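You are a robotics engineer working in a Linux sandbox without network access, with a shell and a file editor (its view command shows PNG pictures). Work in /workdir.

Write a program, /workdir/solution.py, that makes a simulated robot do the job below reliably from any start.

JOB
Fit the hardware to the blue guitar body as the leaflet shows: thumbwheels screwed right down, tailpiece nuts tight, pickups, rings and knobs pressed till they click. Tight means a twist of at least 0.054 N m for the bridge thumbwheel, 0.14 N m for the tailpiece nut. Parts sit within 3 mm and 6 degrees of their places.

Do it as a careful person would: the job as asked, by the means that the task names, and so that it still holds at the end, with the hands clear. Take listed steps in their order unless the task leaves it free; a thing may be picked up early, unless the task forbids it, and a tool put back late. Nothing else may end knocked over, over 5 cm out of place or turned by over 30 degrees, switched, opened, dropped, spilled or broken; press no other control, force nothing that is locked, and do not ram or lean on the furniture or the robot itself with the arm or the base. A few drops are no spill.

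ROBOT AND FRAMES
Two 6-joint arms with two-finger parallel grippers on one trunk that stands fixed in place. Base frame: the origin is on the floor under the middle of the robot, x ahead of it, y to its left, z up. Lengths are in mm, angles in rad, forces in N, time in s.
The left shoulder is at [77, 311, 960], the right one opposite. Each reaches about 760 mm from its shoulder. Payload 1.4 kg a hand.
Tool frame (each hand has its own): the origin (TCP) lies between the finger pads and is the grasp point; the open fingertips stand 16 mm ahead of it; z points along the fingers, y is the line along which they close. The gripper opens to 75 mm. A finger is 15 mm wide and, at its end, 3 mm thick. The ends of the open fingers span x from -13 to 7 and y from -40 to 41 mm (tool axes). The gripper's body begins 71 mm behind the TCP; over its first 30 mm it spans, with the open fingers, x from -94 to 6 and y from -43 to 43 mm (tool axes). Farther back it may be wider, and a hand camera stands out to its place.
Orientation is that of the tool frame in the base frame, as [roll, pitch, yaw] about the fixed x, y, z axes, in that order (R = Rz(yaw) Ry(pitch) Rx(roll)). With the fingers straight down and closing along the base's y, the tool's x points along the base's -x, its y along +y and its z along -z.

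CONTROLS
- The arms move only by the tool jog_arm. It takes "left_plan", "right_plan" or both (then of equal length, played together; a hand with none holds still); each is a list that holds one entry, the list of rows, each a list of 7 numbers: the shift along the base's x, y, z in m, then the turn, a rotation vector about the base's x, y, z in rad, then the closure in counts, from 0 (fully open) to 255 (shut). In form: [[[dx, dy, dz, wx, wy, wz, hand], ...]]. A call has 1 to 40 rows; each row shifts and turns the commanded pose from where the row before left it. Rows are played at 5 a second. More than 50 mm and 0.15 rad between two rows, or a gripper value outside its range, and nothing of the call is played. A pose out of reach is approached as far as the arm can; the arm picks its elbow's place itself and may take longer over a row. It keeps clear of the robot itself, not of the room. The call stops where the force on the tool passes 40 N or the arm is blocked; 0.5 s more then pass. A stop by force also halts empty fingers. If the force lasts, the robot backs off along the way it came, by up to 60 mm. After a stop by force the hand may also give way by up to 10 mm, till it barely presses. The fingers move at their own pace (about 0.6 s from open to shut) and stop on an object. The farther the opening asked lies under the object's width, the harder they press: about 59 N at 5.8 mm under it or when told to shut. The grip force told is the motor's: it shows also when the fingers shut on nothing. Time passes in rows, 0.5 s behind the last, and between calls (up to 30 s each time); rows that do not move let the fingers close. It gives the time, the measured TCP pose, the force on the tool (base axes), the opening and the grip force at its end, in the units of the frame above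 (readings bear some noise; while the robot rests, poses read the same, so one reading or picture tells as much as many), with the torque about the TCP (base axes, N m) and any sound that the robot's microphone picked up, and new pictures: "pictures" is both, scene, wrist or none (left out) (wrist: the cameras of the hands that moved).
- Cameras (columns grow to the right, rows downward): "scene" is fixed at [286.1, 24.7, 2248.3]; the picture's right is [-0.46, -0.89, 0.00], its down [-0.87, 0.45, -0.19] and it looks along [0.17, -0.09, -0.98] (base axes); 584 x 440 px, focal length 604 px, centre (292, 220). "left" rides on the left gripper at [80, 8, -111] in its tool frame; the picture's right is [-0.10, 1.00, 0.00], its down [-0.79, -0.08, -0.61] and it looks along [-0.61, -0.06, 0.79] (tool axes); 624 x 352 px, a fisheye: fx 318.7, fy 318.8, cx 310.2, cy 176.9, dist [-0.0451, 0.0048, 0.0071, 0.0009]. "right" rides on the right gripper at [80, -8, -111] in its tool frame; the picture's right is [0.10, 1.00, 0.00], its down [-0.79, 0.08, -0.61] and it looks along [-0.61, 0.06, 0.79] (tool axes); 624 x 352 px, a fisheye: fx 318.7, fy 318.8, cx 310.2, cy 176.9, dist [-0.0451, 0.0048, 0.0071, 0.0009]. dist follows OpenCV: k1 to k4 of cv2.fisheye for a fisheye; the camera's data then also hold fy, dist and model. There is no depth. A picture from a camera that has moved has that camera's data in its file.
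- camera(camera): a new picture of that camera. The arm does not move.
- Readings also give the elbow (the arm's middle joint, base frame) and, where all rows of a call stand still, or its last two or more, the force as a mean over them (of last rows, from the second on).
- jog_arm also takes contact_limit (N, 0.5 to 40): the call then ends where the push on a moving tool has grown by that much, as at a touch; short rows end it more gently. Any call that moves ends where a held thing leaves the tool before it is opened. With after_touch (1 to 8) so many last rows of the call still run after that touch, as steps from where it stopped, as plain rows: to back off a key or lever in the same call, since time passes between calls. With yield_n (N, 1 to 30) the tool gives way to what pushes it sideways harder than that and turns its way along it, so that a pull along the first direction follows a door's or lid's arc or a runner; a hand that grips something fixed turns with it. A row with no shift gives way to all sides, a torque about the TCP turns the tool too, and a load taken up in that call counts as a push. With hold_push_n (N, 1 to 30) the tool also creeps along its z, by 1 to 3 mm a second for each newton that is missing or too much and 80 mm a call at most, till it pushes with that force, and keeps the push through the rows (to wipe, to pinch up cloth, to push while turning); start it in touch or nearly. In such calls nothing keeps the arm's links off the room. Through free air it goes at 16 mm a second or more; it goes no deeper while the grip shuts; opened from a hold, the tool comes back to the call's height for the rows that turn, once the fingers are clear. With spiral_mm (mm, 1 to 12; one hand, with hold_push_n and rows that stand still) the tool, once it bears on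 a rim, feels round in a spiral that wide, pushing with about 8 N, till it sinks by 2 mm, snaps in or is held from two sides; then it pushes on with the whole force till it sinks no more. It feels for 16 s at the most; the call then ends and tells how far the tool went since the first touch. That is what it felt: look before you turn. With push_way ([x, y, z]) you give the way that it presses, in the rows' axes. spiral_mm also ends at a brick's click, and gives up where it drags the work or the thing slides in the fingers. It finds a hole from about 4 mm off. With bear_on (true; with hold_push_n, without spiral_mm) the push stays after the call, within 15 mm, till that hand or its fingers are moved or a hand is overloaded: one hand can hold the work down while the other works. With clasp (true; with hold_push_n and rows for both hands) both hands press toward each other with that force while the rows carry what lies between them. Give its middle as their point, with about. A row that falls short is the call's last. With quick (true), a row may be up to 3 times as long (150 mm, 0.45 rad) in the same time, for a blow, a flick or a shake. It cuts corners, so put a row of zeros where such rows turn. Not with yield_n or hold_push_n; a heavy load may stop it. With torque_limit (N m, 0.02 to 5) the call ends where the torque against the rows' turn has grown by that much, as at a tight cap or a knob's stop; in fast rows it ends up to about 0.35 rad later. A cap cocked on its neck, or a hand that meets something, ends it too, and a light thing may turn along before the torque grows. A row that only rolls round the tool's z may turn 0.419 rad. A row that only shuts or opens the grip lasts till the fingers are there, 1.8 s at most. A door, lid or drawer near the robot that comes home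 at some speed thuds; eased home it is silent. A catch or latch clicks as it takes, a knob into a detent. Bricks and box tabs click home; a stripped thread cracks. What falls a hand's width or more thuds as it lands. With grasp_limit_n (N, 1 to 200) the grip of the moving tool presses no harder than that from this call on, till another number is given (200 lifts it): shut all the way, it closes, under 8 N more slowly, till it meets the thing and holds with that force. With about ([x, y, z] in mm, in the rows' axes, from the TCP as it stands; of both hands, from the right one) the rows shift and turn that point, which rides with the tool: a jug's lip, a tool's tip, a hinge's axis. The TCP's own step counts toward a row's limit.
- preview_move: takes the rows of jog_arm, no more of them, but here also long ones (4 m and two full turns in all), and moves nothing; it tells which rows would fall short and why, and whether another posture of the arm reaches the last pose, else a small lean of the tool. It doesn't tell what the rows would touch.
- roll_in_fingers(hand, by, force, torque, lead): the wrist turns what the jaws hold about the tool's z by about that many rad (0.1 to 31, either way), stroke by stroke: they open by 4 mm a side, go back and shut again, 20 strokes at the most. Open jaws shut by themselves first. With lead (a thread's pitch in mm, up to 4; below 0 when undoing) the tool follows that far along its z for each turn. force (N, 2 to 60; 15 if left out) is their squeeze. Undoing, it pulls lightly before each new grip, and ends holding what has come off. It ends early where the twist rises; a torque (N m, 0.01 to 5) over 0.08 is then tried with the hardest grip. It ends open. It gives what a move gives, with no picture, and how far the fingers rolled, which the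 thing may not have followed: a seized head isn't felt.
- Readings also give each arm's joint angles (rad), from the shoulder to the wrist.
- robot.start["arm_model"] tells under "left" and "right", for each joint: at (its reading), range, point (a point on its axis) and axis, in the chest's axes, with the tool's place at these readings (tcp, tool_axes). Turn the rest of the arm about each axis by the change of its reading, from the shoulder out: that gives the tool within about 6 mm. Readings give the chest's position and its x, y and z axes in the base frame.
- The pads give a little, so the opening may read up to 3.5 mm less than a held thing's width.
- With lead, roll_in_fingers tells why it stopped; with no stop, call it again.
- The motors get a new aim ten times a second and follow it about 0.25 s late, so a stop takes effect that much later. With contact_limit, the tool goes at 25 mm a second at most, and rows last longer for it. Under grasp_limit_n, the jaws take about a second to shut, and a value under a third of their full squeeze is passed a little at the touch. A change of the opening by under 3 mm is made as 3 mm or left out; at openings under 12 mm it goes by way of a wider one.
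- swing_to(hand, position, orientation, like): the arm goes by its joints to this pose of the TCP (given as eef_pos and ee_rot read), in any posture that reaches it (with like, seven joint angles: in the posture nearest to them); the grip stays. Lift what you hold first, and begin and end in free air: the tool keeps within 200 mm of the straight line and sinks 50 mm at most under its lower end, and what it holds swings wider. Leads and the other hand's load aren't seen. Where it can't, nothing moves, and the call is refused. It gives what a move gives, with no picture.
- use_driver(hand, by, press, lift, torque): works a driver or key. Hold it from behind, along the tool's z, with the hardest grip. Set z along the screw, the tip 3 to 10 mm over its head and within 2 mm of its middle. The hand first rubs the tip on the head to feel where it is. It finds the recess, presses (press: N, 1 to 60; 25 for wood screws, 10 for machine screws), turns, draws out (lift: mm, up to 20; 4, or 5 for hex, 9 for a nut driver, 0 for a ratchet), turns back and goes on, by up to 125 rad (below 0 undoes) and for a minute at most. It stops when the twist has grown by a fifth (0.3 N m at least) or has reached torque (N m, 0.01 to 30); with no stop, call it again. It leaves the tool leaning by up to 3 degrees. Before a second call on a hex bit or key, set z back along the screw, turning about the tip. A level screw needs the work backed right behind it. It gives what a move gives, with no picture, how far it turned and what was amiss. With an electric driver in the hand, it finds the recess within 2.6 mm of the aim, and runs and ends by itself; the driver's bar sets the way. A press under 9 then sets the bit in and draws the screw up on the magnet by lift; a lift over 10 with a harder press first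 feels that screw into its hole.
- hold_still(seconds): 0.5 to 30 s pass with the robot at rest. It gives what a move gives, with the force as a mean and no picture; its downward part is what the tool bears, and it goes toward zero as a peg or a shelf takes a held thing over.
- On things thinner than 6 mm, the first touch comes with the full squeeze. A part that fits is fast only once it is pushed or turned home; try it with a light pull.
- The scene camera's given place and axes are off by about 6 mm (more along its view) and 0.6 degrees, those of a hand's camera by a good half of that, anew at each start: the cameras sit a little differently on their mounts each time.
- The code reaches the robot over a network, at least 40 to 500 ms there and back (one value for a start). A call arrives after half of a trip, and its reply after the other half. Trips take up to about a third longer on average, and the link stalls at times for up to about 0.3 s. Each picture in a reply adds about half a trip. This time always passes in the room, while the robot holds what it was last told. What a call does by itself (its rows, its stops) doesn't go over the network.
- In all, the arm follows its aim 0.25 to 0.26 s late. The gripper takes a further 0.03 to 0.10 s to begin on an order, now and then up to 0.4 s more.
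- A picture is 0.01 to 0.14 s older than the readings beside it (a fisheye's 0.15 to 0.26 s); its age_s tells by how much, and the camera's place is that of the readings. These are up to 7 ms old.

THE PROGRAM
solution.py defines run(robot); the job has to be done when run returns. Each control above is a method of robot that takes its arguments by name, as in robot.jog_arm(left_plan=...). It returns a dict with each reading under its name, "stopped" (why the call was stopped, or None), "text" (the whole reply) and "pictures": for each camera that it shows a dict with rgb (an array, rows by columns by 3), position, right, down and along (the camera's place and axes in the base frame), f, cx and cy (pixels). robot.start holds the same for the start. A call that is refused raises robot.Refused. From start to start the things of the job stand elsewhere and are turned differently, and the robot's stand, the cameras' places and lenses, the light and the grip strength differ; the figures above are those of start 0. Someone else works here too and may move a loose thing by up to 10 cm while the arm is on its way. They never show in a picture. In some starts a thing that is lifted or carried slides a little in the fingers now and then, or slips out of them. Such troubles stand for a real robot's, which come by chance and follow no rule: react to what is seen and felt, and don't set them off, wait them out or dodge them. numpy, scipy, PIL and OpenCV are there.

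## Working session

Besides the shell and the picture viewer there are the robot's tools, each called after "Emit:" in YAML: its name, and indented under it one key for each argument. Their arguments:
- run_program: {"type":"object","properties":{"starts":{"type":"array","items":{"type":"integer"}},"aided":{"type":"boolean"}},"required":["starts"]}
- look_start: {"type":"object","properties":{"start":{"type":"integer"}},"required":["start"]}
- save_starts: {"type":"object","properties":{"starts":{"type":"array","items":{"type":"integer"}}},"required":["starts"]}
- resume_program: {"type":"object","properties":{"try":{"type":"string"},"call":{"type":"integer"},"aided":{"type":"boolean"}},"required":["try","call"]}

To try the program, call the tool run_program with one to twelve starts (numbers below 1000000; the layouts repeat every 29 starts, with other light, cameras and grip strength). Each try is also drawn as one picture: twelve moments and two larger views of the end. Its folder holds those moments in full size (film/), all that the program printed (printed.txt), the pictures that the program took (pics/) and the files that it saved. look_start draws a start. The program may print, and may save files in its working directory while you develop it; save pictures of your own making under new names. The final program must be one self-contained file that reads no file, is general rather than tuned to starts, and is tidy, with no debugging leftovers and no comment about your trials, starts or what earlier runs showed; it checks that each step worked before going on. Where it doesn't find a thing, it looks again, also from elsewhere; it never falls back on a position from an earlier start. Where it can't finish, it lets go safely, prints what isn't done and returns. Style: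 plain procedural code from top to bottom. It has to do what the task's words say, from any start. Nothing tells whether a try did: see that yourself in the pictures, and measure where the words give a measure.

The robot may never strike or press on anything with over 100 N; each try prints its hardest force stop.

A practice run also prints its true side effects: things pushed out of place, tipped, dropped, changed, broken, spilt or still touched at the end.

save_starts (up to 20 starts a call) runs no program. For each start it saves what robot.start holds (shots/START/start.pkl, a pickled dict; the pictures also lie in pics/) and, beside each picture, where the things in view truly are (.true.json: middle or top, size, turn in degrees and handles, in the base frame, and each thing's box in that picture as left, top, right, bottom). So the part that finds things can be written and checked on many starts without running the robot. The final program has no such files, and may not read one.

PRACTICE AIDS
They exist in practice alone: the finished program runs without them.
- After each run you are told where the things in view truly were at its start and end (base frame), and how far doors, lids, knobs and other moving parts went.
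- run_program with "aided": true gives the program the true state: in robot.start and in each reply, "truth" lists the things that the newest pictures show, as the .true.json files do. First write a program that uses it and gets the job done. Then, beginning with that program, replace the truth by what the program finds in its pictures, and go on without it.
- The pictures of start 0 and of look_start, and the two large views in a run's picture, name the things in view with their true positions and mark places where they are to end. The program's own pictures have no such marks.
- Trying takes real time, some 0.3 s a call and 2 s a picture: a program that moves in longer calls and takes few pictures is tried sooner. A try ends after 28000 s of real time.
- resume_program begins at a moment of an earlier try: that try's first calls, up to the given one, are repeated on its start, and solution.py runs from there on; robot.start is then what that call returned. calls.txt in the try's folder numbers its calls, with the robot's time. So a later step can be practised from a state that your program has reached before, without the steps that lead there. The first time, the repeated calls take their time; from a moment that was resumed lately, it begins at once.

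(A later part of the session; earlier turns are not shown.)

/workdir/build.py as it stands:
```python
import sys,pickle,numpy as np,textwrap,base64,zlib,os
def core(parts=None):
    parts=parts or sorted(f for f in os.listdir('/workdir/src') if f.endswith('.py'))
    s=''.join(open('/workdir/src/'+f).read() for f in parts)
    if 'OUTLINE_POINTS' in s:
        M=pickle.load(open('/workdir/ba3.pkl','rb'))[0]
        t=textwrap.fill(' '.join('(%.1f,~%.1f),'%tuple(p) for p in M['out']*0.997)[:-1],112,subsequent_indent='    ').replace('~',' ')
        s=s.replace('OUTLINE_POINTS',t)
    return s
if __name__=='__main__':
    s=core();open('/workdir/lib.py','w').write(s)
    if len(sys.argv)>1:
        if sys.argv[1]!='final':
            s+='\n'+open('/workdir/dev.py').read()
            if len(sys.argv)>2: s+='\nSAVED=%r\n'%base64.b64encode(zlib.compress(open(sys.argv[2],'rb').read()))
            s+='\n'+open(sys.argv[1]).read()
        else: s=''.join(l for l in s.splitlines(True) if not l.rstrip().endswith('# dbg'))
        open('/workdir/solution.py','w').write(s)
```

```bash
cd /workdir && ls && wc -l src/*.py dev.py ex13.py build.py && cat src/a_base.py src/b_arm.py
```

```text
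ba1.pkl
ba1.py
ba2.py
ba3.pkl
ba3.py
build.py
cal1.pkl
cal1.py
cal2.py
cal3.py
cal4.py
cal5.py
cam.py
dev.py
edge.py
ex.py
ex1.py
ex10.py
ex11.py
ex12.py
ex13.py
ex2.py
ex3.py
ex4.py
ex5.py
ex6.py
ex7.py
ex8.py
ex9.py
exlib.py
fing.pkl
fing.py
fing2.py
fr.py
fr2.py
g1.py
g2.py
kin.py
lib.py
log.txt
mont.py
out0.pkl
ov.py
p1.py
p2.py
pics
runs
shots
show.py
sn.py
solution.py
src
src_old1
start0
t1.py
t2.py
v
vw.py
  109 src/a_base.py
  199 src/b_arm.py
  265 src/c_see.py
   97 src/d_body.py
   57 src/e_parts.py
  329 src/f_work.py
   62 dev.py
   55 ex13.py
   18 build.py
 1191 total
"""Fits the hardware to the guitar body.

The arms are soft and their readings are off by degrees, so every part is guided by the hand cameras: edge
models of the body and of the parts are fitted to the pictures, and a Kalman filter learns the arms' errors
from these fits. Poses are 4 x 4 matrices, lengths mm, angles rad.
"""
import cv2
import numpy as np
from scipy.interpolate import CubicSpline
from scipy.spatial.transform import Rotation

UP = np.array([0.0, 0.0, 1.0])
DEG = np.pi / 180


# ---------------------------------------------------------------- geometry

def pose(place=(0, 0, 0), turn=(0, 0, 0)):
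    T = np.eye(4)
    T[:3, :3] = cv2.Rodrigues(np.array(turn, float))[0]
    T[:3, 3] = place
    return T


def twist(d):
    return pose(d[:3], d[3:])


def untwist(T):
    return np.r_[T[:3, 3], Rotation.from_matrix(T[:3, :3]).as_rotvec()]


def inverse(T):
    out = np.eye(4)
    out[:3, :3] = T[:3, :3].T
    out[:3, 3] = -T[:3, 3] @ T[:3, :3]
    return out


def carry(T, points):
    return np.asarray(points, float) @ T[:3, :3].T + T[:3, 3]


def shifted(T, by):
    return pose(by) @ T


def step_between(A, B):
    """Shift and turn, in the base's axes, that take pose A to pose B."""
    return np.r_[B[:3, 3] - A[:3, 3], Rotation.from_matrix(B[:3, :3] @ A[:3, :3].T).as_rotvec()]


def stepped(A, d):
    out = pose(turn=d[3:]) @ A
    out[:3, 3] = A[:3, 3] + d[:3]
    return out


def heading(T):
    return np.arctan2(T[1, 0], T[0, 0])


def wrapped(angle, period=2 * np.pi):
    return (angle + period / 2) % period - period / 2


def unit(v):
    return v / (np.linalg.norm(v, axis=-1, keepdims=True) + 1e-12)


def hand_pose(place, yaw, lean):
    """Fingers down, leaning by `lean` toward the direction `yaw` and closing across that direction."""
    return pose(place, (0, 0, yaw)) @ pose(turn=(0, np.pi - lean, 0))


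# ---------------------------------------------------------------- cameras

def pixels(picture, points):
    """Pixels of points given in the camera's frame."""
    x, y, z = np.moveaxis(points, -1, 0)
    if 'dist' not in picture:
        return np.stack([picture['cx'] + picture['f'] * x / z, picture['cy'] + picture['f'] * y / z], -1)
    radius = np.hypot(x, y) + 1e-9
    angle = np.arctan2(radius, z)
    gain = angle * np.polyval(np.r_[picture['dist'][::-1], 1], angle ** 2) / radius
    return np.stack([picture['cx'] + picture['f'] * x * gain, picture['cy'] + picture['fy'] * y * gain], -1)


def stated_camera(picture):
    u, _, v = np.linalg.svd(np.array([picture['right'], picture['down'], picture['along']]).T)
    T = pose(picture['position'])
    T[:3, :3] = u @ v
    return T


def sample(image, uv):
    flat = uv.reshape(-1, uv.shape[-2], 2).astype(np.float32)
    values = cv2.remap(image, flat[..., 0], flat[..., 1], cv2.INTER_CUBIC, borderMode=cv2.BORDER_REPLICATE)
    return values.reshape(uv.shape[:-1] + image.shape[2:])


def in_view(picture, uv):
    """Which pixels lie inside the picture and are not hidden by the hand."""
    rows, columns = picture['rgb'].shape[:2]
    u, v = np.moveaxis(np.round(uv).astype(int), -1, 0)
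    inside = (u > 3) & (u < columns - 4) & (v > 3) & (v < rows - 4)
    if 'hidden' in picture:
        inside &= picture['hidden'][v.clip(0, rows - 1), u.clip(0, columns - 1)] == 0
    return inside


# ---------------------------------------------------------------- the arms' geometry and errors

JOINTS = [0, 1, 3, 4, 5, 6]
EASY_POSTURE = np.array([0.0, 0.8, 1.2, 1.1, 1.57, 0.0])
WORK_MIDDLE = pose((450, 0, 800))
LINK_KG = np.array([0.0, 1.3, 1.0, 0.4, 0.4, 0.9])
STIFFNESS = np.array([80.0, 80.0, 80.0, 13.0, 10.0, 10.0])      # N m per rad
FRICTION = np.array([0.15, 0.5, 0.15, 0.2, 0.2, 0.2]) * DEG     # how far a joint trails its command
BACKLASH = np.array([0.14, 0.03, 0.02, 0.05, 0.06, 0.03]) * DEG

# The filter's state holds, for each arm, the shift and tilt of its base, six joint offsets, four sags under
# load and six local joint errors; then the pose errors of the body and of the part in work.
LOCAL_SPREAD = np.array([0.05, 0.05, 0.05, 0.15, 0.15, 0.12]) * DEG
ARM_SPREAD = np.r_[12, 9, 3, np.r_[0.2, 0.7, 0.01, 0.6, 0.6, 0.6, 3, 3, 3, 0.06, 0.15, 0.4, 1] * DEG, LOCAL_SPREAD]
ARM_SLOT = {'left': 0, 'right': 22}
BODY_SLOT, PART_SLOT, STATES = 44, 50, 56


def chain(arm, q):
    """The tool's pose for these joint angles, with each joint's place and axis."""
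    T, points, axes = pose(arm['chest']), [], []
    for point, axis, angle in zip(arm['points'], arm['axes'], q - arm['zero']):
        points.append(T[:3, :3] @ point + T[:3, 3])
        axes.append(T[:3, :3] @ axis)
        joint = pose(turn=axis * angle)
        joint[:3, 3] = point - joint[:3, :3] @ point
        T = T @ joint
    return T @ arm['flange'], np.array(points), np.array(axes)


def jacobian(arm, q):
    T, points, axes = chain(arm, q)
    return T, np.c_[np.cross(axes, T[:3, 3] - points), axes].T


def joints_for(arm, goal, q=EASY_POSTURE):
    """Joint angles for a pose, and by how much they miss it."""
    weight = np.array([1, 1, 1, 200, 200, 200.0])
    for _ in range(30):
        T, J = jacobian(arm, q)
        miss, J = step_between(T, goal) * weight, J * weight[:, None]
        if np.linalg.norm(miss) < 0.01:
            break
        change = np.linalg.solve(J.T @ J + np.eye(6), J.T @ miss)
        q = np.clip(q + change * min(1, 0.4 / np.abs(change).max()), *arm['range'])
    return q, np.linalg.norm(miss)


def weight_torques(arm, q):
    T, points, axes = chain(arm, q)
    middles = np.array([points[0], points[1:3].mean(0), points[2:4].mean(0), points[4], points[5],
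                        carry(T, (-44, 0, -100))])
    return np.array([np.cross(middles[k:] - points[k], -9.81e-3 * UP) @ axes[k] @ LINK_KG[k:] for k in range(1, 5)])


def error_terms(arm, q):
    """The matrix that turns an arm's part of the filter state into errors of its joints."""
    sag = np.zeros((6, 4))
    sag[1:5] = np.diag(weight_torques(arm, q) - (11.0, 6.0, 0.6, 0.0))
    return np.c_[np.zeros((6, 6)), np.eye(6), sag, np.eye(6)]


def joint_errors(arm, q):
    return error_terms(arm, q) @ arm['world']['state'][arm['slot']]


def true_joints(arm):
    return arm['links'] + joint_errors(arm, arm['q'])


def base_error(arm):
    return WORK_MIDDLE @ twist(arm['world']['state'][arm['slot']][:6]) @ inverse(WORK_MIDDLE)


def tool(arm):
    """Where the tool truly is, as far as is known."""
    return base_error(arm) @ chain(arm, true_joints(arm))[0]


def readings_for(arm, goal, q=None):
    """The joint readings at which the tool truly has this pose, and the miss."""
    q, miss = joints_for(arm, inverse(base_error(arm)) @ goal, arm['q'] if q is None else q)
    return q - joint_errors(arm, q), miss


def within_reach(arm, goal):
    q, miss = readings_for(arm, goal, EASY_POSTURE)
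    spare = np.array([0.1, 0.1, 0.2, 0.08, 0.1, 0.1])
    return miss < 0.5 and (q > arm['range'][0] + spare).all() and (q < arm['range'][1] - spare).all()


def read_pose(reply, hand):
    return pose(reply[hand + '_eef_pos'], Rotation.from_euler('xyz', reply[hand + '_ee_rot']).as_rotvec())


def new_arm(world, hand):
    start = world['robot'].start
    model = start['arm_model'][hand]
    u, _, v = np.linalg.svd(np.array(model['tool_axes']).T)
    flange = pose(model['tcp'])
    flange[:3, :3] = u @ v
    limits = np.array(model['range'])[JOINTS].T
    limits[0, 2] = 0.55
    arm = dict(world=world, hand=hand, slot=slice(ARM_SLOT[hand], ARM_SLOT[hand] + len(ARM_SPREAD)), flange=flange,
               chest=np.array(start['chest position']), zero=np.array(model['at'])[JOINTS], range=limits,
               points=np.array(model['point'])[JOINTS], axes=unit(np.array(model['axis'])[JOINTS]),
               command=read_pose(start, hand), grip=0, held=None, picture=None, reply=start,
               width=start[hand + '_width'], synced=False)
    arm['q'] = arm['links'] = joints_for(arm, arm['command'], arm['zero'])[0]
    arm['mount'] = inverse(arm['command']) @ stated_camera(start['pictures'][hand])
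    return arm


def take_reply(arm, reply):
    """Books a reply's readings. The farther the arm went, the less its local errors are known."""
    world, hand = arm['world'], arm['hand']
    q = joints_for(arm, read_pose(reply, hand), np.array(reply[hand + '_joint angles'])[JOINTS])[0]
    kept = np.exp(-np.linalg.norm(q - arm['q']) / 0.8)
    local = np.arange(arm['slot'].stop - 6, arm['slot'].stop)
    world['state'][local] *= kept
    world['spread'][local] *= kept
    world['spread'][:, local] *= kept
    world['spread'][local, local] += (1 - kept ** 2) * LOCAL_SPREAD ** 2
    world['spread'][local, local] += (0.4 * np.minimum(np.abs(q - arm['q']), BACKLASH + 0.02 * DEG)) ** 2
    world['clicks'] += any(sound in reply['text'].partition('heard:')[2] for sound in ('snap', 'click'))
    arm.update(q=q, links=np.clip(arm['links'], q - BACKLASH, q + BACKLASH), reply=reply,
               width=reply[hand + '_width'], picture=reply.get('pictures', {}).get(hand))
    return reply


# ---------------------------------------------------------------- moving

def swing(arm, command):
    """Commands a pose outright, which also tells the command anew after a call has changed it."""
    angles = Rotation.from_matrix(command[:3, :3]).as_euler('xyz')
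    robot, like = arm['world']['robot'], list(arm['reply'][arm['hand'] + '_joint angles'])
    arm['command'] = command
    try:
        take_reply(arm, robot.swing_to(hand=arm['hand'], position=command[:3, 3].tolist(), orientation=angles.tolist(), like=like))
        arm['synced'] = True
    except robot.Refused as refusal:
        print('swing refused', refusal)  # dbg
        arm['synced'] = False


def play(arm, commands, picture=False, grips=None, **options):
    """Sends one row for each commanded pose."""
    grips = [arm['grip']] * len(commands) if grips is None else grips
    rows = []
    for command, grip in zip(commands, grips):
        d = step_between(arm['command'], command)
        rows.append([float(v) for v in np.r_[d[:3] / 1000, d[3:]]] + [int(grip)])
        arm.update(command=command, grip=grip)
    for first in range(0, len(rows), 40):
        pictures = 'wrist' if picture and first + 40 >= len(rows) else 'none'
        plan = {arm['hand'] + '_plan': [rows[first:first + 40]]}
        reply = take_reply(arm, arm['world']['robot'].jog_arm(**plan, pictures=pictures, **options))
        if reply['stopped'] or 'out of reach' in reply['text']:
            arm.update(command=read_pose(reply, arm['hand']), synced=False)
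            break
    return reply


def line(start, end, stride=35.0):
    d = step_between(start, end)
    count = int(max(np.linalg.norm(d[:3]) / stride, np.linalg.norm(d[3:]) / 0.13)) + 1
    return [stepped(start, d * (k + 1) / count) for k in range(count)]


def command_for(arm, goal, force=(0, 0, 0)):
    """The command under which the tool has this true pose while it exerts the force."""
    q = readings_for(arm, goal)[0]
    return chain(arm, q + np.asarray(force) @ jacobian(arm, q)[1][:3] / 1000 / STIFFNESS)[0]


def move(arm, *goals, stride=35.0, picture=False, **options):
    """Goes through true poses along straight lines."""
    commands = [arm['command']]
    for goal in goals:
        commands += line(commands[-1], command_for(arm, goal), stride)
    return play(arm, commands[1:] + commands[-1:] * picture, picture, **options)


def rise(arm, height=865):
    """Goes straight up into free air, where a command that was lost can be told anew."""
    if tool(arm)[2, 3] < height - 5:
        move(arm, shifted(tool(arm), (height - tool(arm)[2, 3]) * UP))
    if not arm['synced']:
        swing(arm, arm['command'])


def closure(opening):
    return round(255 * np.clip(1 - opening / 75, 0, 1))


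def set_jaws(arm, opening, picture=False, **options):
    return play(arm, [arm['command']] * 2, picture, [closure(opening)] * 2, **options)
```

```bash
cd /workdir && cat src/c_see.py
```

```text
# ---------------------------------------------------------------- edge models
# An edge model is a function of the camera's place in a thing's frame. It gives rows of: point (3),
# direction along the edge (3), direction across it (3) and the colour channel that rises across it.

ANY, BINDING, CAVITY, METAL, BRIGHT = range(5)
CHANNELS = np.array([[0, 0, 0], [0.6, 0.3, -0.1], [0.6, -0.3, -0.7], [1, 0, -1], [1 / 3] * 3], np.float32)

# The body's frame lies in its top face; y runs from the neck to the tail.
OUTLINE = np.array([
    OUTLINE_POINTS])
BRIDGE_CAVITY, NECK_CAVITY = np.array([0.0, 13.55, 0.0]), np.array([0.0, -81.75, 0.0])
STUDS = np.array([[41.4, 109.0, 0.0], [-41.0, 109.0, 0.0]])
POSTS = np.array([[37.35, 61.65, 0.0], [-37.0, 61.65, 0.0]])
POTS = np.array([[-78.05, 159.3, 0.0], [-127.5, 139.1, 0.0], [-83.2, 58.75, 0.0], [-133.55, 83.9, 0.0]])
STUD_TOP, POST_TOP, POT_TOP = 28.7, 21.7, 13.1
TABLE_Z, TRAY_Z, BODY_Z = 740.0, 746.0, 785.3

# A finger's outline as its camera sees it: x, distance from the pad's face and z, in the tool's frame.
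FINGER = np.array([(8.14, 21.8, -52.32), (6.31, 7.18, -12.19), (6.09, 2.5, 14.96), (5.34, 0.17, 15.95),
                   (-5.42, 0.18, 15.96), (-18.87, 0.15, 0.7), (-42.91, 1.76, -26.55)])


def edge_rows(points, along, across, channel):
    return np.c_[points, np.broadcast_to(along, points.shape), np.broadcast_to(across, points.shape),
                 np.full(len(points), channel)]


def straight_edge(start, end, across, channel, count):
    start, end = np.array(start, float), np.array(end, float)
    share = (np.arange(count)[:, None] + 0.5) / count * 0.92 + 0.04
    return edge_rows(start + share * (end - start), unit(end - start), across, channel)


def rim_edge(middle, radius, angles, channel):
    out = np.c_[np.cos(angles), np.sin(angles), 0 * angles]
    return edge_rows(middle + radius * out, np.cross(UP, out), -out, channel)


def flank_edges(foot, radius, low, high, eye, channel, count):
    """The two sides of an upright cylinder as seen from the eye."""
    away = foot[:2] - eye[:2]
    rows = []
    for side in (1, -1):
        angle = np.arctan2(away[1], away[0]) + side * (np.pi / 2 + np.arcsin(min(radius / np.hypot(*away), 1)))
        out = np.array([np.cos(angle), np.sin(angle), 0])
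        rows.append(straight_edge(foot + radius * out + low * UP, foot + radius * out + high * UP, -out, channel, count))
    return np.vstack(rows)


def body_outline():
    length = np.r_[0, np.cumsum(np.linalg.norm(np.diff(OUTLINE, axis=0), axis=1))]
    curve, at = CubicSpline(length, np.c_[OUTLINE, 0 * length]), np.arange(2, length[-1], 4.0)
    along = unit(curve(at, 1))
    return edge_rows(curve(at), along, np.cross(along, UP), BINDING)


BODY_OUTLINE = body_outline()


def body_edges(body, eye):
    """The outline, and those cavities and pins that are still bare."""
    rows = [BODY_OUTLINE, straight_edge((-27.1, -120.2, 0), (26.8, -120.2, 0), (0, -1, 0), CAVITY, 14)]
    rows += [straight_edge((x, -120.2, 0), (x, -185, 0), (-np.sign(x), 0, 0), CAVITY, 14) for x in (-27.1, 26.8)]

    def bare(place):
        return all(np.linalg.norm(place[:2] - covered[:2]) > 1 for covered in body['covered'])

    for middle in filter(bare, (BRIDGE_CAVITY, NECK_CAVITY)):
        for side in (1, -1):
            corner = side * np.array([35.66, 19.65, 0])
            rows.append(straight_edge(middle + corner, middle + corner * (-1, 1, 0), (0, -side, 0), CAVITY, 20))
            rows.append(straight_edge(middle + corner, middle + corner * (1, -1, 0), (-side, 0, 0), CAVITY, 12))
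    for pins, radius, top in ((STUDS, 3.95, STUD_TOP), (POSTS, 2.1, POST_TOP), (POTS, 2.75, POT_TOP)):
        for foot in filter(bare, pins):
            away = np.arctan2(foot[1] - eye[1], foot[0] - eye[0])
            rows.append(flank_edges(foot, radius, 0.45 * top, top - 1, eye, METAL, 6))
            rows.append(rim_edge(foot + top * UP, radius - 0.6, away + np.array([-0.4, 0, 0.4]), METAL))
    return np.vstack(rows)


def finger_edges(width):
    rows = []
    for side in (1, -1):
        corners = (FINGER + (0, width / 2, 0)) * (1, side, 1)
        for k, count in enumerate((10, 8, 1, 2, 10, 4) if width > 20 else (10, 8, 1)):
            rows.append(straight_edge(corners[k], corners[k + 1], (0, side if k < 2 else -side, 2 * (1 < k < 4)), BRIGHT, count))
    return np.vstack(rows)


# ---------------------------------------------------------------- fitting edge models to pictures

def find_edges(picture, camera, rows, reach):
    """Seeks each model edge within `reach` pixels. Gives the pixels, normals, weights and what is in view."""
    view = inverse(camera)
    points = carry(view, rows[:, :3])
    uv = pixels(picture, points)
    along = unit(pixels(picture, points + 0.1 * rows[:, 3:6] @ view[:3, :3].T) - uv)
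    normal = along[:, ::-1] * (1, -1)
    normal *= np.sign(np.sum(normal * (pixels(picture, points + 0.1 * rows[:, 6:9] @ view[:3, :3].T) - uv), 1))[:, None]
    offsets = np.arange(-reach - 1, reach + 1.01, 0.5)
    image = picture.setdefault('float', picture['rgb'].astype(np.float32))
    profile = sum(sample(image, (uv + a * along)[:, None] + offsets[:, None] * normal[:, None]) for a in (-1, 0, 1)) / 3
    rise, offsets = profile[:, 4:] - profile[:, :-4], offsets[2:-2]
    channel = rows[:, 9].astype(int)
    rise = np.where((channel == ANY)[:, None], np.linalg.norm(rise, axis=2), np.sum(rise * CHANNELS[channel][:, None], 2))
    best = np.argmax(np.minimum(rise, 40 + 0.2 * rise) * (1 - 0.3 * (offsets / reach) ** 2), 1)
    inner = best.clip(1, len(offsets) - 2)
    before, peak, after = (rise[np.arange(len(rows)), inner + k] for k in (-1, 0, 1))
    offset = offsets[inner] + 0.5 * np.clip(0.5 * (before - after) / np.minimum(before - 2 * peak + after, -1e-3), -1, 1)
    visible = in_view(picture, uv) & (points[:, 2] > 20)
    weight = visible * (best == inner) * (peak > 12) * np.minimum(peak / 40, 1)
    return uv + offset[:, None] * normal, normal, weight, visible


def edge_misses(picture, camera, rows, found, normal):
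    """Each edge's miss in pixels, and its change with a shift and turn of the camera in the model's frame."""
    view = inverse(camera)
    points = carry(view, rows[:, :3])
    uv = pixels(picture, points)
    slope = np.stack([np.sum((pixels(picture, points + 0.05 * axis) - uv) * normal, 1) / 0.05 for axis in view[:3, :3].T], 1)
    return np.sum((found - uv) * normal, 1), -np.c_[slope, np.cross(rows[:, :3], slope)]


def fit_edges(picture, model, camera, spread, start, reaches):
    """Fits the camera's pose in a model's frame, given a guess and the spread about it.

    Gives the change, what the edges tell about it, and the numbers of edges matched and in view.
    """
    prior, d = np.linalg.inv(spread), start.copy()
    for reach in reaches:
        rows = model((twist(d) @ camera)[:3, 3])
        found, normal, weight, visible = find_edges(picture, twist(d) @ camera, rows, reach)
        for k in range(3):
            miss, J = edge_misses(picture, twist(d) @ camera, rows, found, normal)
            trust = 2 * weight / (1 + (miss / max(0.7, reach / (2 + k))) ** 2) ** 2
            told = (J.T * trust) @ J
            d = untwist(twist(np.linalg.solve(told + prior, J.T @ (trust * miss) - prior @ d)) @ twist(d))
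    return d, told, np.sum((weight > 0) * np.exp(-(miss / 1.2) ** 2)), visible.sum()


def calibrate_mount(arm, views):
    """Corrects the camera's place on the hand from pictures of the fingers at several openings."""
    prior = np.diag([3.0 ** -2] * 3 + [0.005 ** -2] * 3)
    stated = mount = arm['mount']
    for reach in (18, 14, 10, 8, 6, 4, 3, 3, 3):
        lever = np.eye(6)
        lever[:3, 3:] = np.cross(np.eye(3), mount[:3, 3]).T
        told, pull = prior.copy(), prior @ step_between(mount, stated)
        for picture, width in views:
            rows = finger_edges(width)
            found, normal, weight, _ = find_edges(picture, mount, rows, reach)
            miss, J = edge_misses(picture, mount, rows, found, normal)
            J, trust = J @ np.linalg.inv(lever), 8 * weight / (1 + (3 * miss / reach) ** 2) ** 2
            told, pull = told + (J.T * trust) @ J, pull + J.T @ (trust * miss)
        mount = stepped(mount, np.linalg.solve(told, pull))
    arm['mount'] = mount


def hand_shadow(arm, picture):
    """The pixels that the fingers and their carriage hide."""
    shapes = [[(x, y, z) for x, z in ((6, -60), (20, -100)) for y in np.linspace(-65, 65, 9)]]
    for side in (1, -1):
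        corners = np.r_[FINGER, [(-60, 1, -55), (8, 0, -60), (8, 30, -62)]]
        shapes.append((corners + (0, arm['width'] / 2, 0)) * (1, side, 1))
    hidden = np.zeros(picture['rgb'].shape[:2], np.uint8)
    for shape in shapes:
        cv2.fillConvexPoly(hidden, cv2.convexHull(np.int32(np.round(pixels(picture, carry(inverse(arm['mount']), shape))))), 1)
    return cv2.dilate(hidden, cv2.getStructuringElement(cv2.MORPH_ELLIPSE, (9, 9)))


def picture_of(arm):
    """The hand camera's picture of this moment."""
    if arm['picture'] is None:
        arm['picture'] = arm['world']['robot'].camera(camera=arm['hand'])['pictures'][arm['hand']]
    if 'hidden' not in arm['picture']:
        arm['picture']['hidden'] = hand_shadow(arm, arm['picture'])
    return arm['picture']


# ---------------------------------------------------------------- the filter

def adjoint(T):
    """Carries a small shift and turn from T's frame into the frame that T is given in."""
    out = np.kron(np.eye(2), T[:3, :3])
    out[:3, 3:] = np.cross(T[:3, 3], T[:3, :3].T).T
    return out


def tool_change(arm):
    """How the tool's pose, in its own frame, changes with the filter state."""
    T, J = jacobian(arm, true_joints(arm))
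    H = np.zeros((6, STATES))
    H[:, arm['slot']] = np.kron(np.eye(2), T[:3, :3].T) @ J @ error_terms(arm, arm['q'])
    H[:, arm['slot']][:, :6] = adjoint(inverse(T) @ WORK_MIDDLE)
    return H


def reset_spread(world, thing, spread):
    slot = thing['slot']
    world['spread'][slot] = world['spread'][:, slot] = 0
    world['spread'][slot, slot] = np.diag(np.square(spread))


def widen_spread(world, thing, spread):
    world['spread'][thing['slot'], thing['slot']] += np.diag(np.square(spread))


def track(arm, thing, tries=1, enough=0.5, again=2):
    """Finds a thing near its expected place in the hand's picture, and corrects what is known.

    Gives the share of its edges that matched, or 0 if it is not there.
    """
    world, picture = arm['world'], picture_of(arm)
    held = arm['held'] is thing
    hand = inverse(thing['pose']) if held else inverse(thing['pose']) @ tool(arm)
    camera = hand @ arm['mount']
    H = np.zeros((6, STATES)) if held else adjoint(hand) @ tool_change(arm)
    H[:, thing['slot']] = -np.eye(6)
    noise = adjoint(camera) @ np.diag([0.08 ** 2] * 3 + [0.0004 ** 2] * 3) @ adjoint(camera).T
    spread = H @ world['spread'] @ H.T + noise + np.diag([0.08 ** 2] * 3 + [0.0003 ** 2] * 3)

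    def model(eye):
        return thing['edges'](thing, eye)

    rows = model(camera[:3, 3])
    found, normal, _, visible = find_edges(picture, camera, rows, 1)
    if visible.sum() < thing['fewest']:
        return 0
    J = edge_misses(picture, camera, rows, found, normal)[1][visible]
    doubt = np.sqrt(np.percentile(np.sum(J @ spread * J, 1), 80))
    reaches = [r for r in (20, 14, 9, 6, 4) if r < min(2.5 * doubt + 4, thing['farthest'] if again == 2 else 7)] + [3, 2.5, 2.5]
    draws = np.random.default_rng(0).multivariate_normal(np.zeros(6), spread, tries, method='eigh')
    draws[0], best = 0, None
    for start in draws:
        d, told, matched, seen = fit_edges(picture, model, camera, spread, start, reaches)
        score = matched - 0.5 * d @ np.linalg.solve(spread, d)
        if best is None or score > best[0]:
            best = score, d, told, matched / max(seen, thing['fewest'])
        if best[3] > 0.8:
            break
    _, d, told, share = best
    if share < enough:
        return 0
    prior = np.linalg.inv(spread)
    gain = world['spread'] @ H.T @ prior
    world['state'] += gain @ d
    for other in filter(None, (world['body'], world['part'])):
        other['pose'] = other['pose'] @ twist(world['state'][other['slot']])
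    world['state'][BODY_SLOT:] = 0
    if again and (np.linalg.norm(d[:3]) > 4 or np.linalg.norm(d[3:]) > 0.02):
        return track(arm, thing, 1, enough, again - 1)
    world['spread'] -= gain @ (spread - np.linalg.inv(prior + told)) @ gain.T
    world['spread'] = (world['spread'] + world['spread'].T) / 2
    return share


def new_world(robot):
    spread = np.diag(np.r_[ARM_SPREAD, ARM_SPREAD, np.zeros(12)] ** 2)
    body = dict(edges=body_edges, slot=slice(BODY_SLOT, BODY_SLOT + 6), covered=[], fewest=80, farthest=21, pose=None)
    world = dict(robot=robot, state=np.zeros(STATES), spread=spread, body=body, part=None, clicks=0)
    for hand in ARM_SLOT:
        world[hand] = new_arm(world, hand)
    return world
```

```bash
cd /workdir && cat src/d_body.py src/e_parts.py
```

```text
# ---------------------------------------------------------------- finding the body

SIDE = {'left': 1, 'right': -1}


def azimuth(arm, place):
    away = np.asarray(place)[:2] - arm['points'][0, :2]
    return np.arctan2(away[1], away[0])


def pinch_pose(place, tip, yaw, lean, roll=0.0):
    """The hand's pose with its pads on the upright through `place` and its lowest point `tip` above it."""
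    pads = place + (tip + 5.9 * np.cos(lean) + 5.7 * np.sin(lean)) * UP
    return pose(pads, yaw * UP) @ pose(turn=(roll, 0, 0)) @ hand_pose((0, 0, 0), 0, lean) @ pose((0, 0, -10))


def least_lean(arm, place, tips, yaw, lowest=0.0, roll=0.0):
    """The smallest lean with which the hand reaches these heights over a place, or None."""
    for lean in np.arange(lowest, 48 * DEG, 2 * DEG):
        if all(within_reach(arm, pinch_pose(place, tip, yaw, lean, roll)) for tip in tips):
            return lean
    return None


def plan_view(picture, camera, corner, shape, height, scale):
    """The picture drawn on a level plane, rows along x and columns along y, and what is in view of it."""
    x, y = np.indices(shape) * scale
    points = carry(inverse(camera), np.stack([corner[0] + x, corner[1] + y, height + 0 * x], -1))
    uv = pixels(picture, points)
    return sample(picture['rgb'].astype(np.float32), uv), in_view(picture, uv) & (points[..., 2] > 20)


def guess_body(picture, camera):
    """The body's pose by the blue patch that it makes in a picture."""
    corner, scale, half = np.array([100.0, -600.0]), 4.0, 64
    image, seen = plan_view(picture, camera, corner, (250, 300), BODY_Z, scale)
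    blue = np.float32(seen * ((image[..., 2] > image[..., 0] + 6) - 0.35))
    guesses = []
    for yaw in np.arange(-180, 180, 6) * DEG:
        shape = np.zeros((2 * half + 1,) * 2, np.float32)
        cv2.fillPoly(shape, [np.int32(carry(pose(turn=yaw * UP), BODY_OUTLINE[:, :3])[:, 1::-1] / scale + half + 0.5)], 1)
        _, score, _, (column, row) = cv2.minMaxLoc(cv2.matchTemplate(blue, shape, cv2.TM_CCORR))
        guesses.append((score, yaw, *(corner + scale * (np.array([row, column]) + half))))
    _, yaw, x, y = max(guesses)
    return pose((x, y, BODY_Z), yaw * UP)


def viewpoint(arm, place, target, lean=0.2):
    """A hand pose at this place whose camera faces the target."""
    away = np.asarray(target)[:2] - np.asarray(place)[:2]
    return hand_pose(place, np.arctan2(away[1], away[0]), lean)


def park(arm):
    rise(arm, 880)
    move(arm, hand_pose((330, SIDE[arm['hand']] * 390, 950), 0, 0.1))
    swing(arm, arm['command'])


def calibrate_camera(arm):
    move(arm, hand_pose((400, SIDE[arm['hand']] * 130, 900), -SIDE[arm['hand']] * 0.45, 0))
    views = []
    for opening in (50, 25, 0, 75):
        set_jaws(arm, opening)
        set_jaws(arm, opening, picture=True)
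        views.append((arm['picture'], arm['width']))
    calibrate_mount(arm, views)


def find_body(arm):
    """Finds the body with the scene camera's help, or else with the hand's camera alone."""
    world, body, side = arm['world'], arm['world']['body'], SIDE[arm['hand']]
    for place in ((400, 120, 940), (380, 20, 960), (420, 220, 920), (340, 100, 1000)):
        scene = world['robot'].camera(camera='scene')['pictures']['scene']
        guess = guess_body(scene, stated_camera(scene))
        move(arm, viewpoint(arm, np.multiply(place, (1, side, 1)), guess[:3, 3], 0.1), picture=True)
        for body['pose'] in (guess, guess_body(picture_of(arm), tool(arm) @ arm['mount'])):
            reset_spread(world, body, (15, 15, 0.5, 0.001, 0.001, 0.05))
            if track(arm, body, tries=25, enough=0.65):
                return True
    return False


def learn_arm(arm):
    """Looks at the body from several poses, which tells the arm's errors."""
    body, side, seen = arm['world']['body'], SIDE[arm['hand']], 0
    for place, turn, lean in (((400, 100, 930), 0, 0.1), ((470, 180, 880), 0.35, 0.4), ((440, 0, 870), -0.3, 0.35),
                              ((370, 40, 860), 0.4, 0.05)):
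        place = np.multiply(place, (1, side, 1)) + (0, 0.5 * body['pose'][1, 3], 0)
        view = viewpoint(arm, place, body['pose'][:3, 3], lean)
        view = hand_pose(place, heading(view) + np.pi + side * turn, lean)
        if within_reach(arm, view):
            move(arm, view, picture=True)
            seen += track(arm, body, tries=25, enough=0.65) > 0
    return seen >= 2


# ---------------------------------------------------------------- the parts
# A part's frame lies in the middle of its foot, with x along its length. Shapes: a drum is (radius, low, high),
# a disc (x, y, height, radius), a plate (half length, half width, height), a box also has its low height.

POLES = [(x, y) for x in (-25.5, -15.3, -5.1, 5.1, 15.3, 25.5) for y in (-9, 9)]
KINDS = {
    'thumbwheel': dict(hand='left', width=20.5, top=6, tip=-2.5, mouth=POST_TOP, rest=5.0, home=2.7, twist=0.054,
                       pitch=0.8, squeeze=40, drums=[(10.25, 0.5, 6)], discs=[(0, 0, 6, 10.25), (0, 0, 6, 3.3)]),
    'nut': dict(hand='left', width=18.6, top=15, tip=7, mouth=STUD_TOP, rest=25.0, home=17.5, twist=0.14,
                pitch=1.25, squeeze=200, drums=[(9.3, 0, 13)], discs=[(0, 0, 15, 7.9), (0, 0, 14.2, 9.3)]),
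    'black knob': dict(hand='left', width=24.5, top=16, tip=7, mouth=POT_TOP, rest=3.0, home=1.8, spot=(0, 0, 16),
                       drums=[(12.2, 0, 13)], discs=[(0, 0, 15.3, 12.15)]),
    'gold knob': dict(hand='left', width=24.5, top=16, tip=7, mouth=POT_TOP, rest=3.0, home=1.8, spot=(0, 0, 16),
                      drums=[(12.4, 0, 13)], discs=[(0, 0, 14.8, 12.3), (0, 0, 16, 8.95)]),
    'tailpiece': dict(hand='right', width=19.2, top=14, tip=2.5, mouth=STUD_TOP, rest=4.0, home=4.0,
                      boxes=[(52.3, 9.6, 11.4, 0)], discs=[(x, 0, 11.4, 4.7) for x in (-41.2, 41.2)]),
    'bridge': dict(hand='right', width=13.6, top=14, tip=2.5, mouth=POST_TOP, rest=8.7, home=8.7,
                   boxes=[(44.2, 6.8, 9.4, 0)], discs=[(x, 0, 9.4, 3.1) for x in (-37.1, 37.1)]),
    'ring': dict(hand='right', width=46, top=8, tip=1.5, mouth=11.5, rest=1.2, home=0, spot=(40.5, 0, 7),
                 boxes=[(45, 23, 6.9, 0)], plates=[(35.5, 19.4, 6.9)]),
    'black pickup': dict(hand='right', width=38, top=28, tip=17, mouth=0, rest=-15.3, home=-16.5, spot=(0, 0, 27.5),
                         boxes=[(33, 18.8, 26.9, 0.4)], discs=[(x, y, 27.5, 2.3) for x, y in POLES]),
    'silver pickup': dict(hand='right', width=38, top=28, tip=17, mouth=0, rest=-15.3, home=-16.5, spot=(0, 0, 27.5),
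                          boxes=[(33.9, 18.7, 26.5, 1.6)], discs=[(x, y, 27.5, 2.3) for x, y in POLES])}


def plate_edges(half_x, half_y, height, facing=None):
    """The sides of a level rectangle; with `facing`, only those turned toward that point."""
    rows = [np.zeros((0, 10))]
    corners = np.array([(1, 1), (-1, 1), (-1, -1), (1, -1), (1, 1)]) * (half_x, half_y)
    for start, end in zip(corners, corners[1:]):
        out = np.cross(unit(np.r_[end - start, 0]), UP)
        if facing is None or (facing[:2] - start) @ out[:2] > 20:
            count = max(6, int(np.linalg.norm(end - start) / 4))
            rows.append(straight_edge(np.r_[start, height], np.r_[end, height], -out, ANY, count))
    return np.vstack(rows)


def part_edges(part, eye):
    kind, rows = KINDS[part['kind']], []
    for x, y, height, radius in kind.get('discs', []):
        count = 24 if radius > 6 else 16 if radius > 3 else 8
        rows.append(rim_edge((x, y, height), radius, np.arange(count) * 2 * np.pi / count, ANY))
    for radius, low, high in kind.get('drums', []):
        rows.append(flank_edges(np.zeros(3), radius, low, high, eye, ANY, 5))
        rows.append(rim_edge(low * UP, radius, np.arctan2(eye[1], eye[0]) + np.linspace(-1.3, 1.3, 10), ANY))
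    for half_x, half_y, height, low in kind.get('boxes', []):
        rows += [plate_edges(half_x, half_y, height), plate_edges(half_x, half_y, low, eye)]
    rows += [plate_edges(*plate) for plate in kind.get('plates', [])]
    return np.vstack(rows)


def new_part(world, kind, T):
    world['part'] = dict(kind=kind, edges=part_edges, slot=slice(PART_SLOT, STATES), fewest=16, farthest=15, pose=T)
    return world['part']
```

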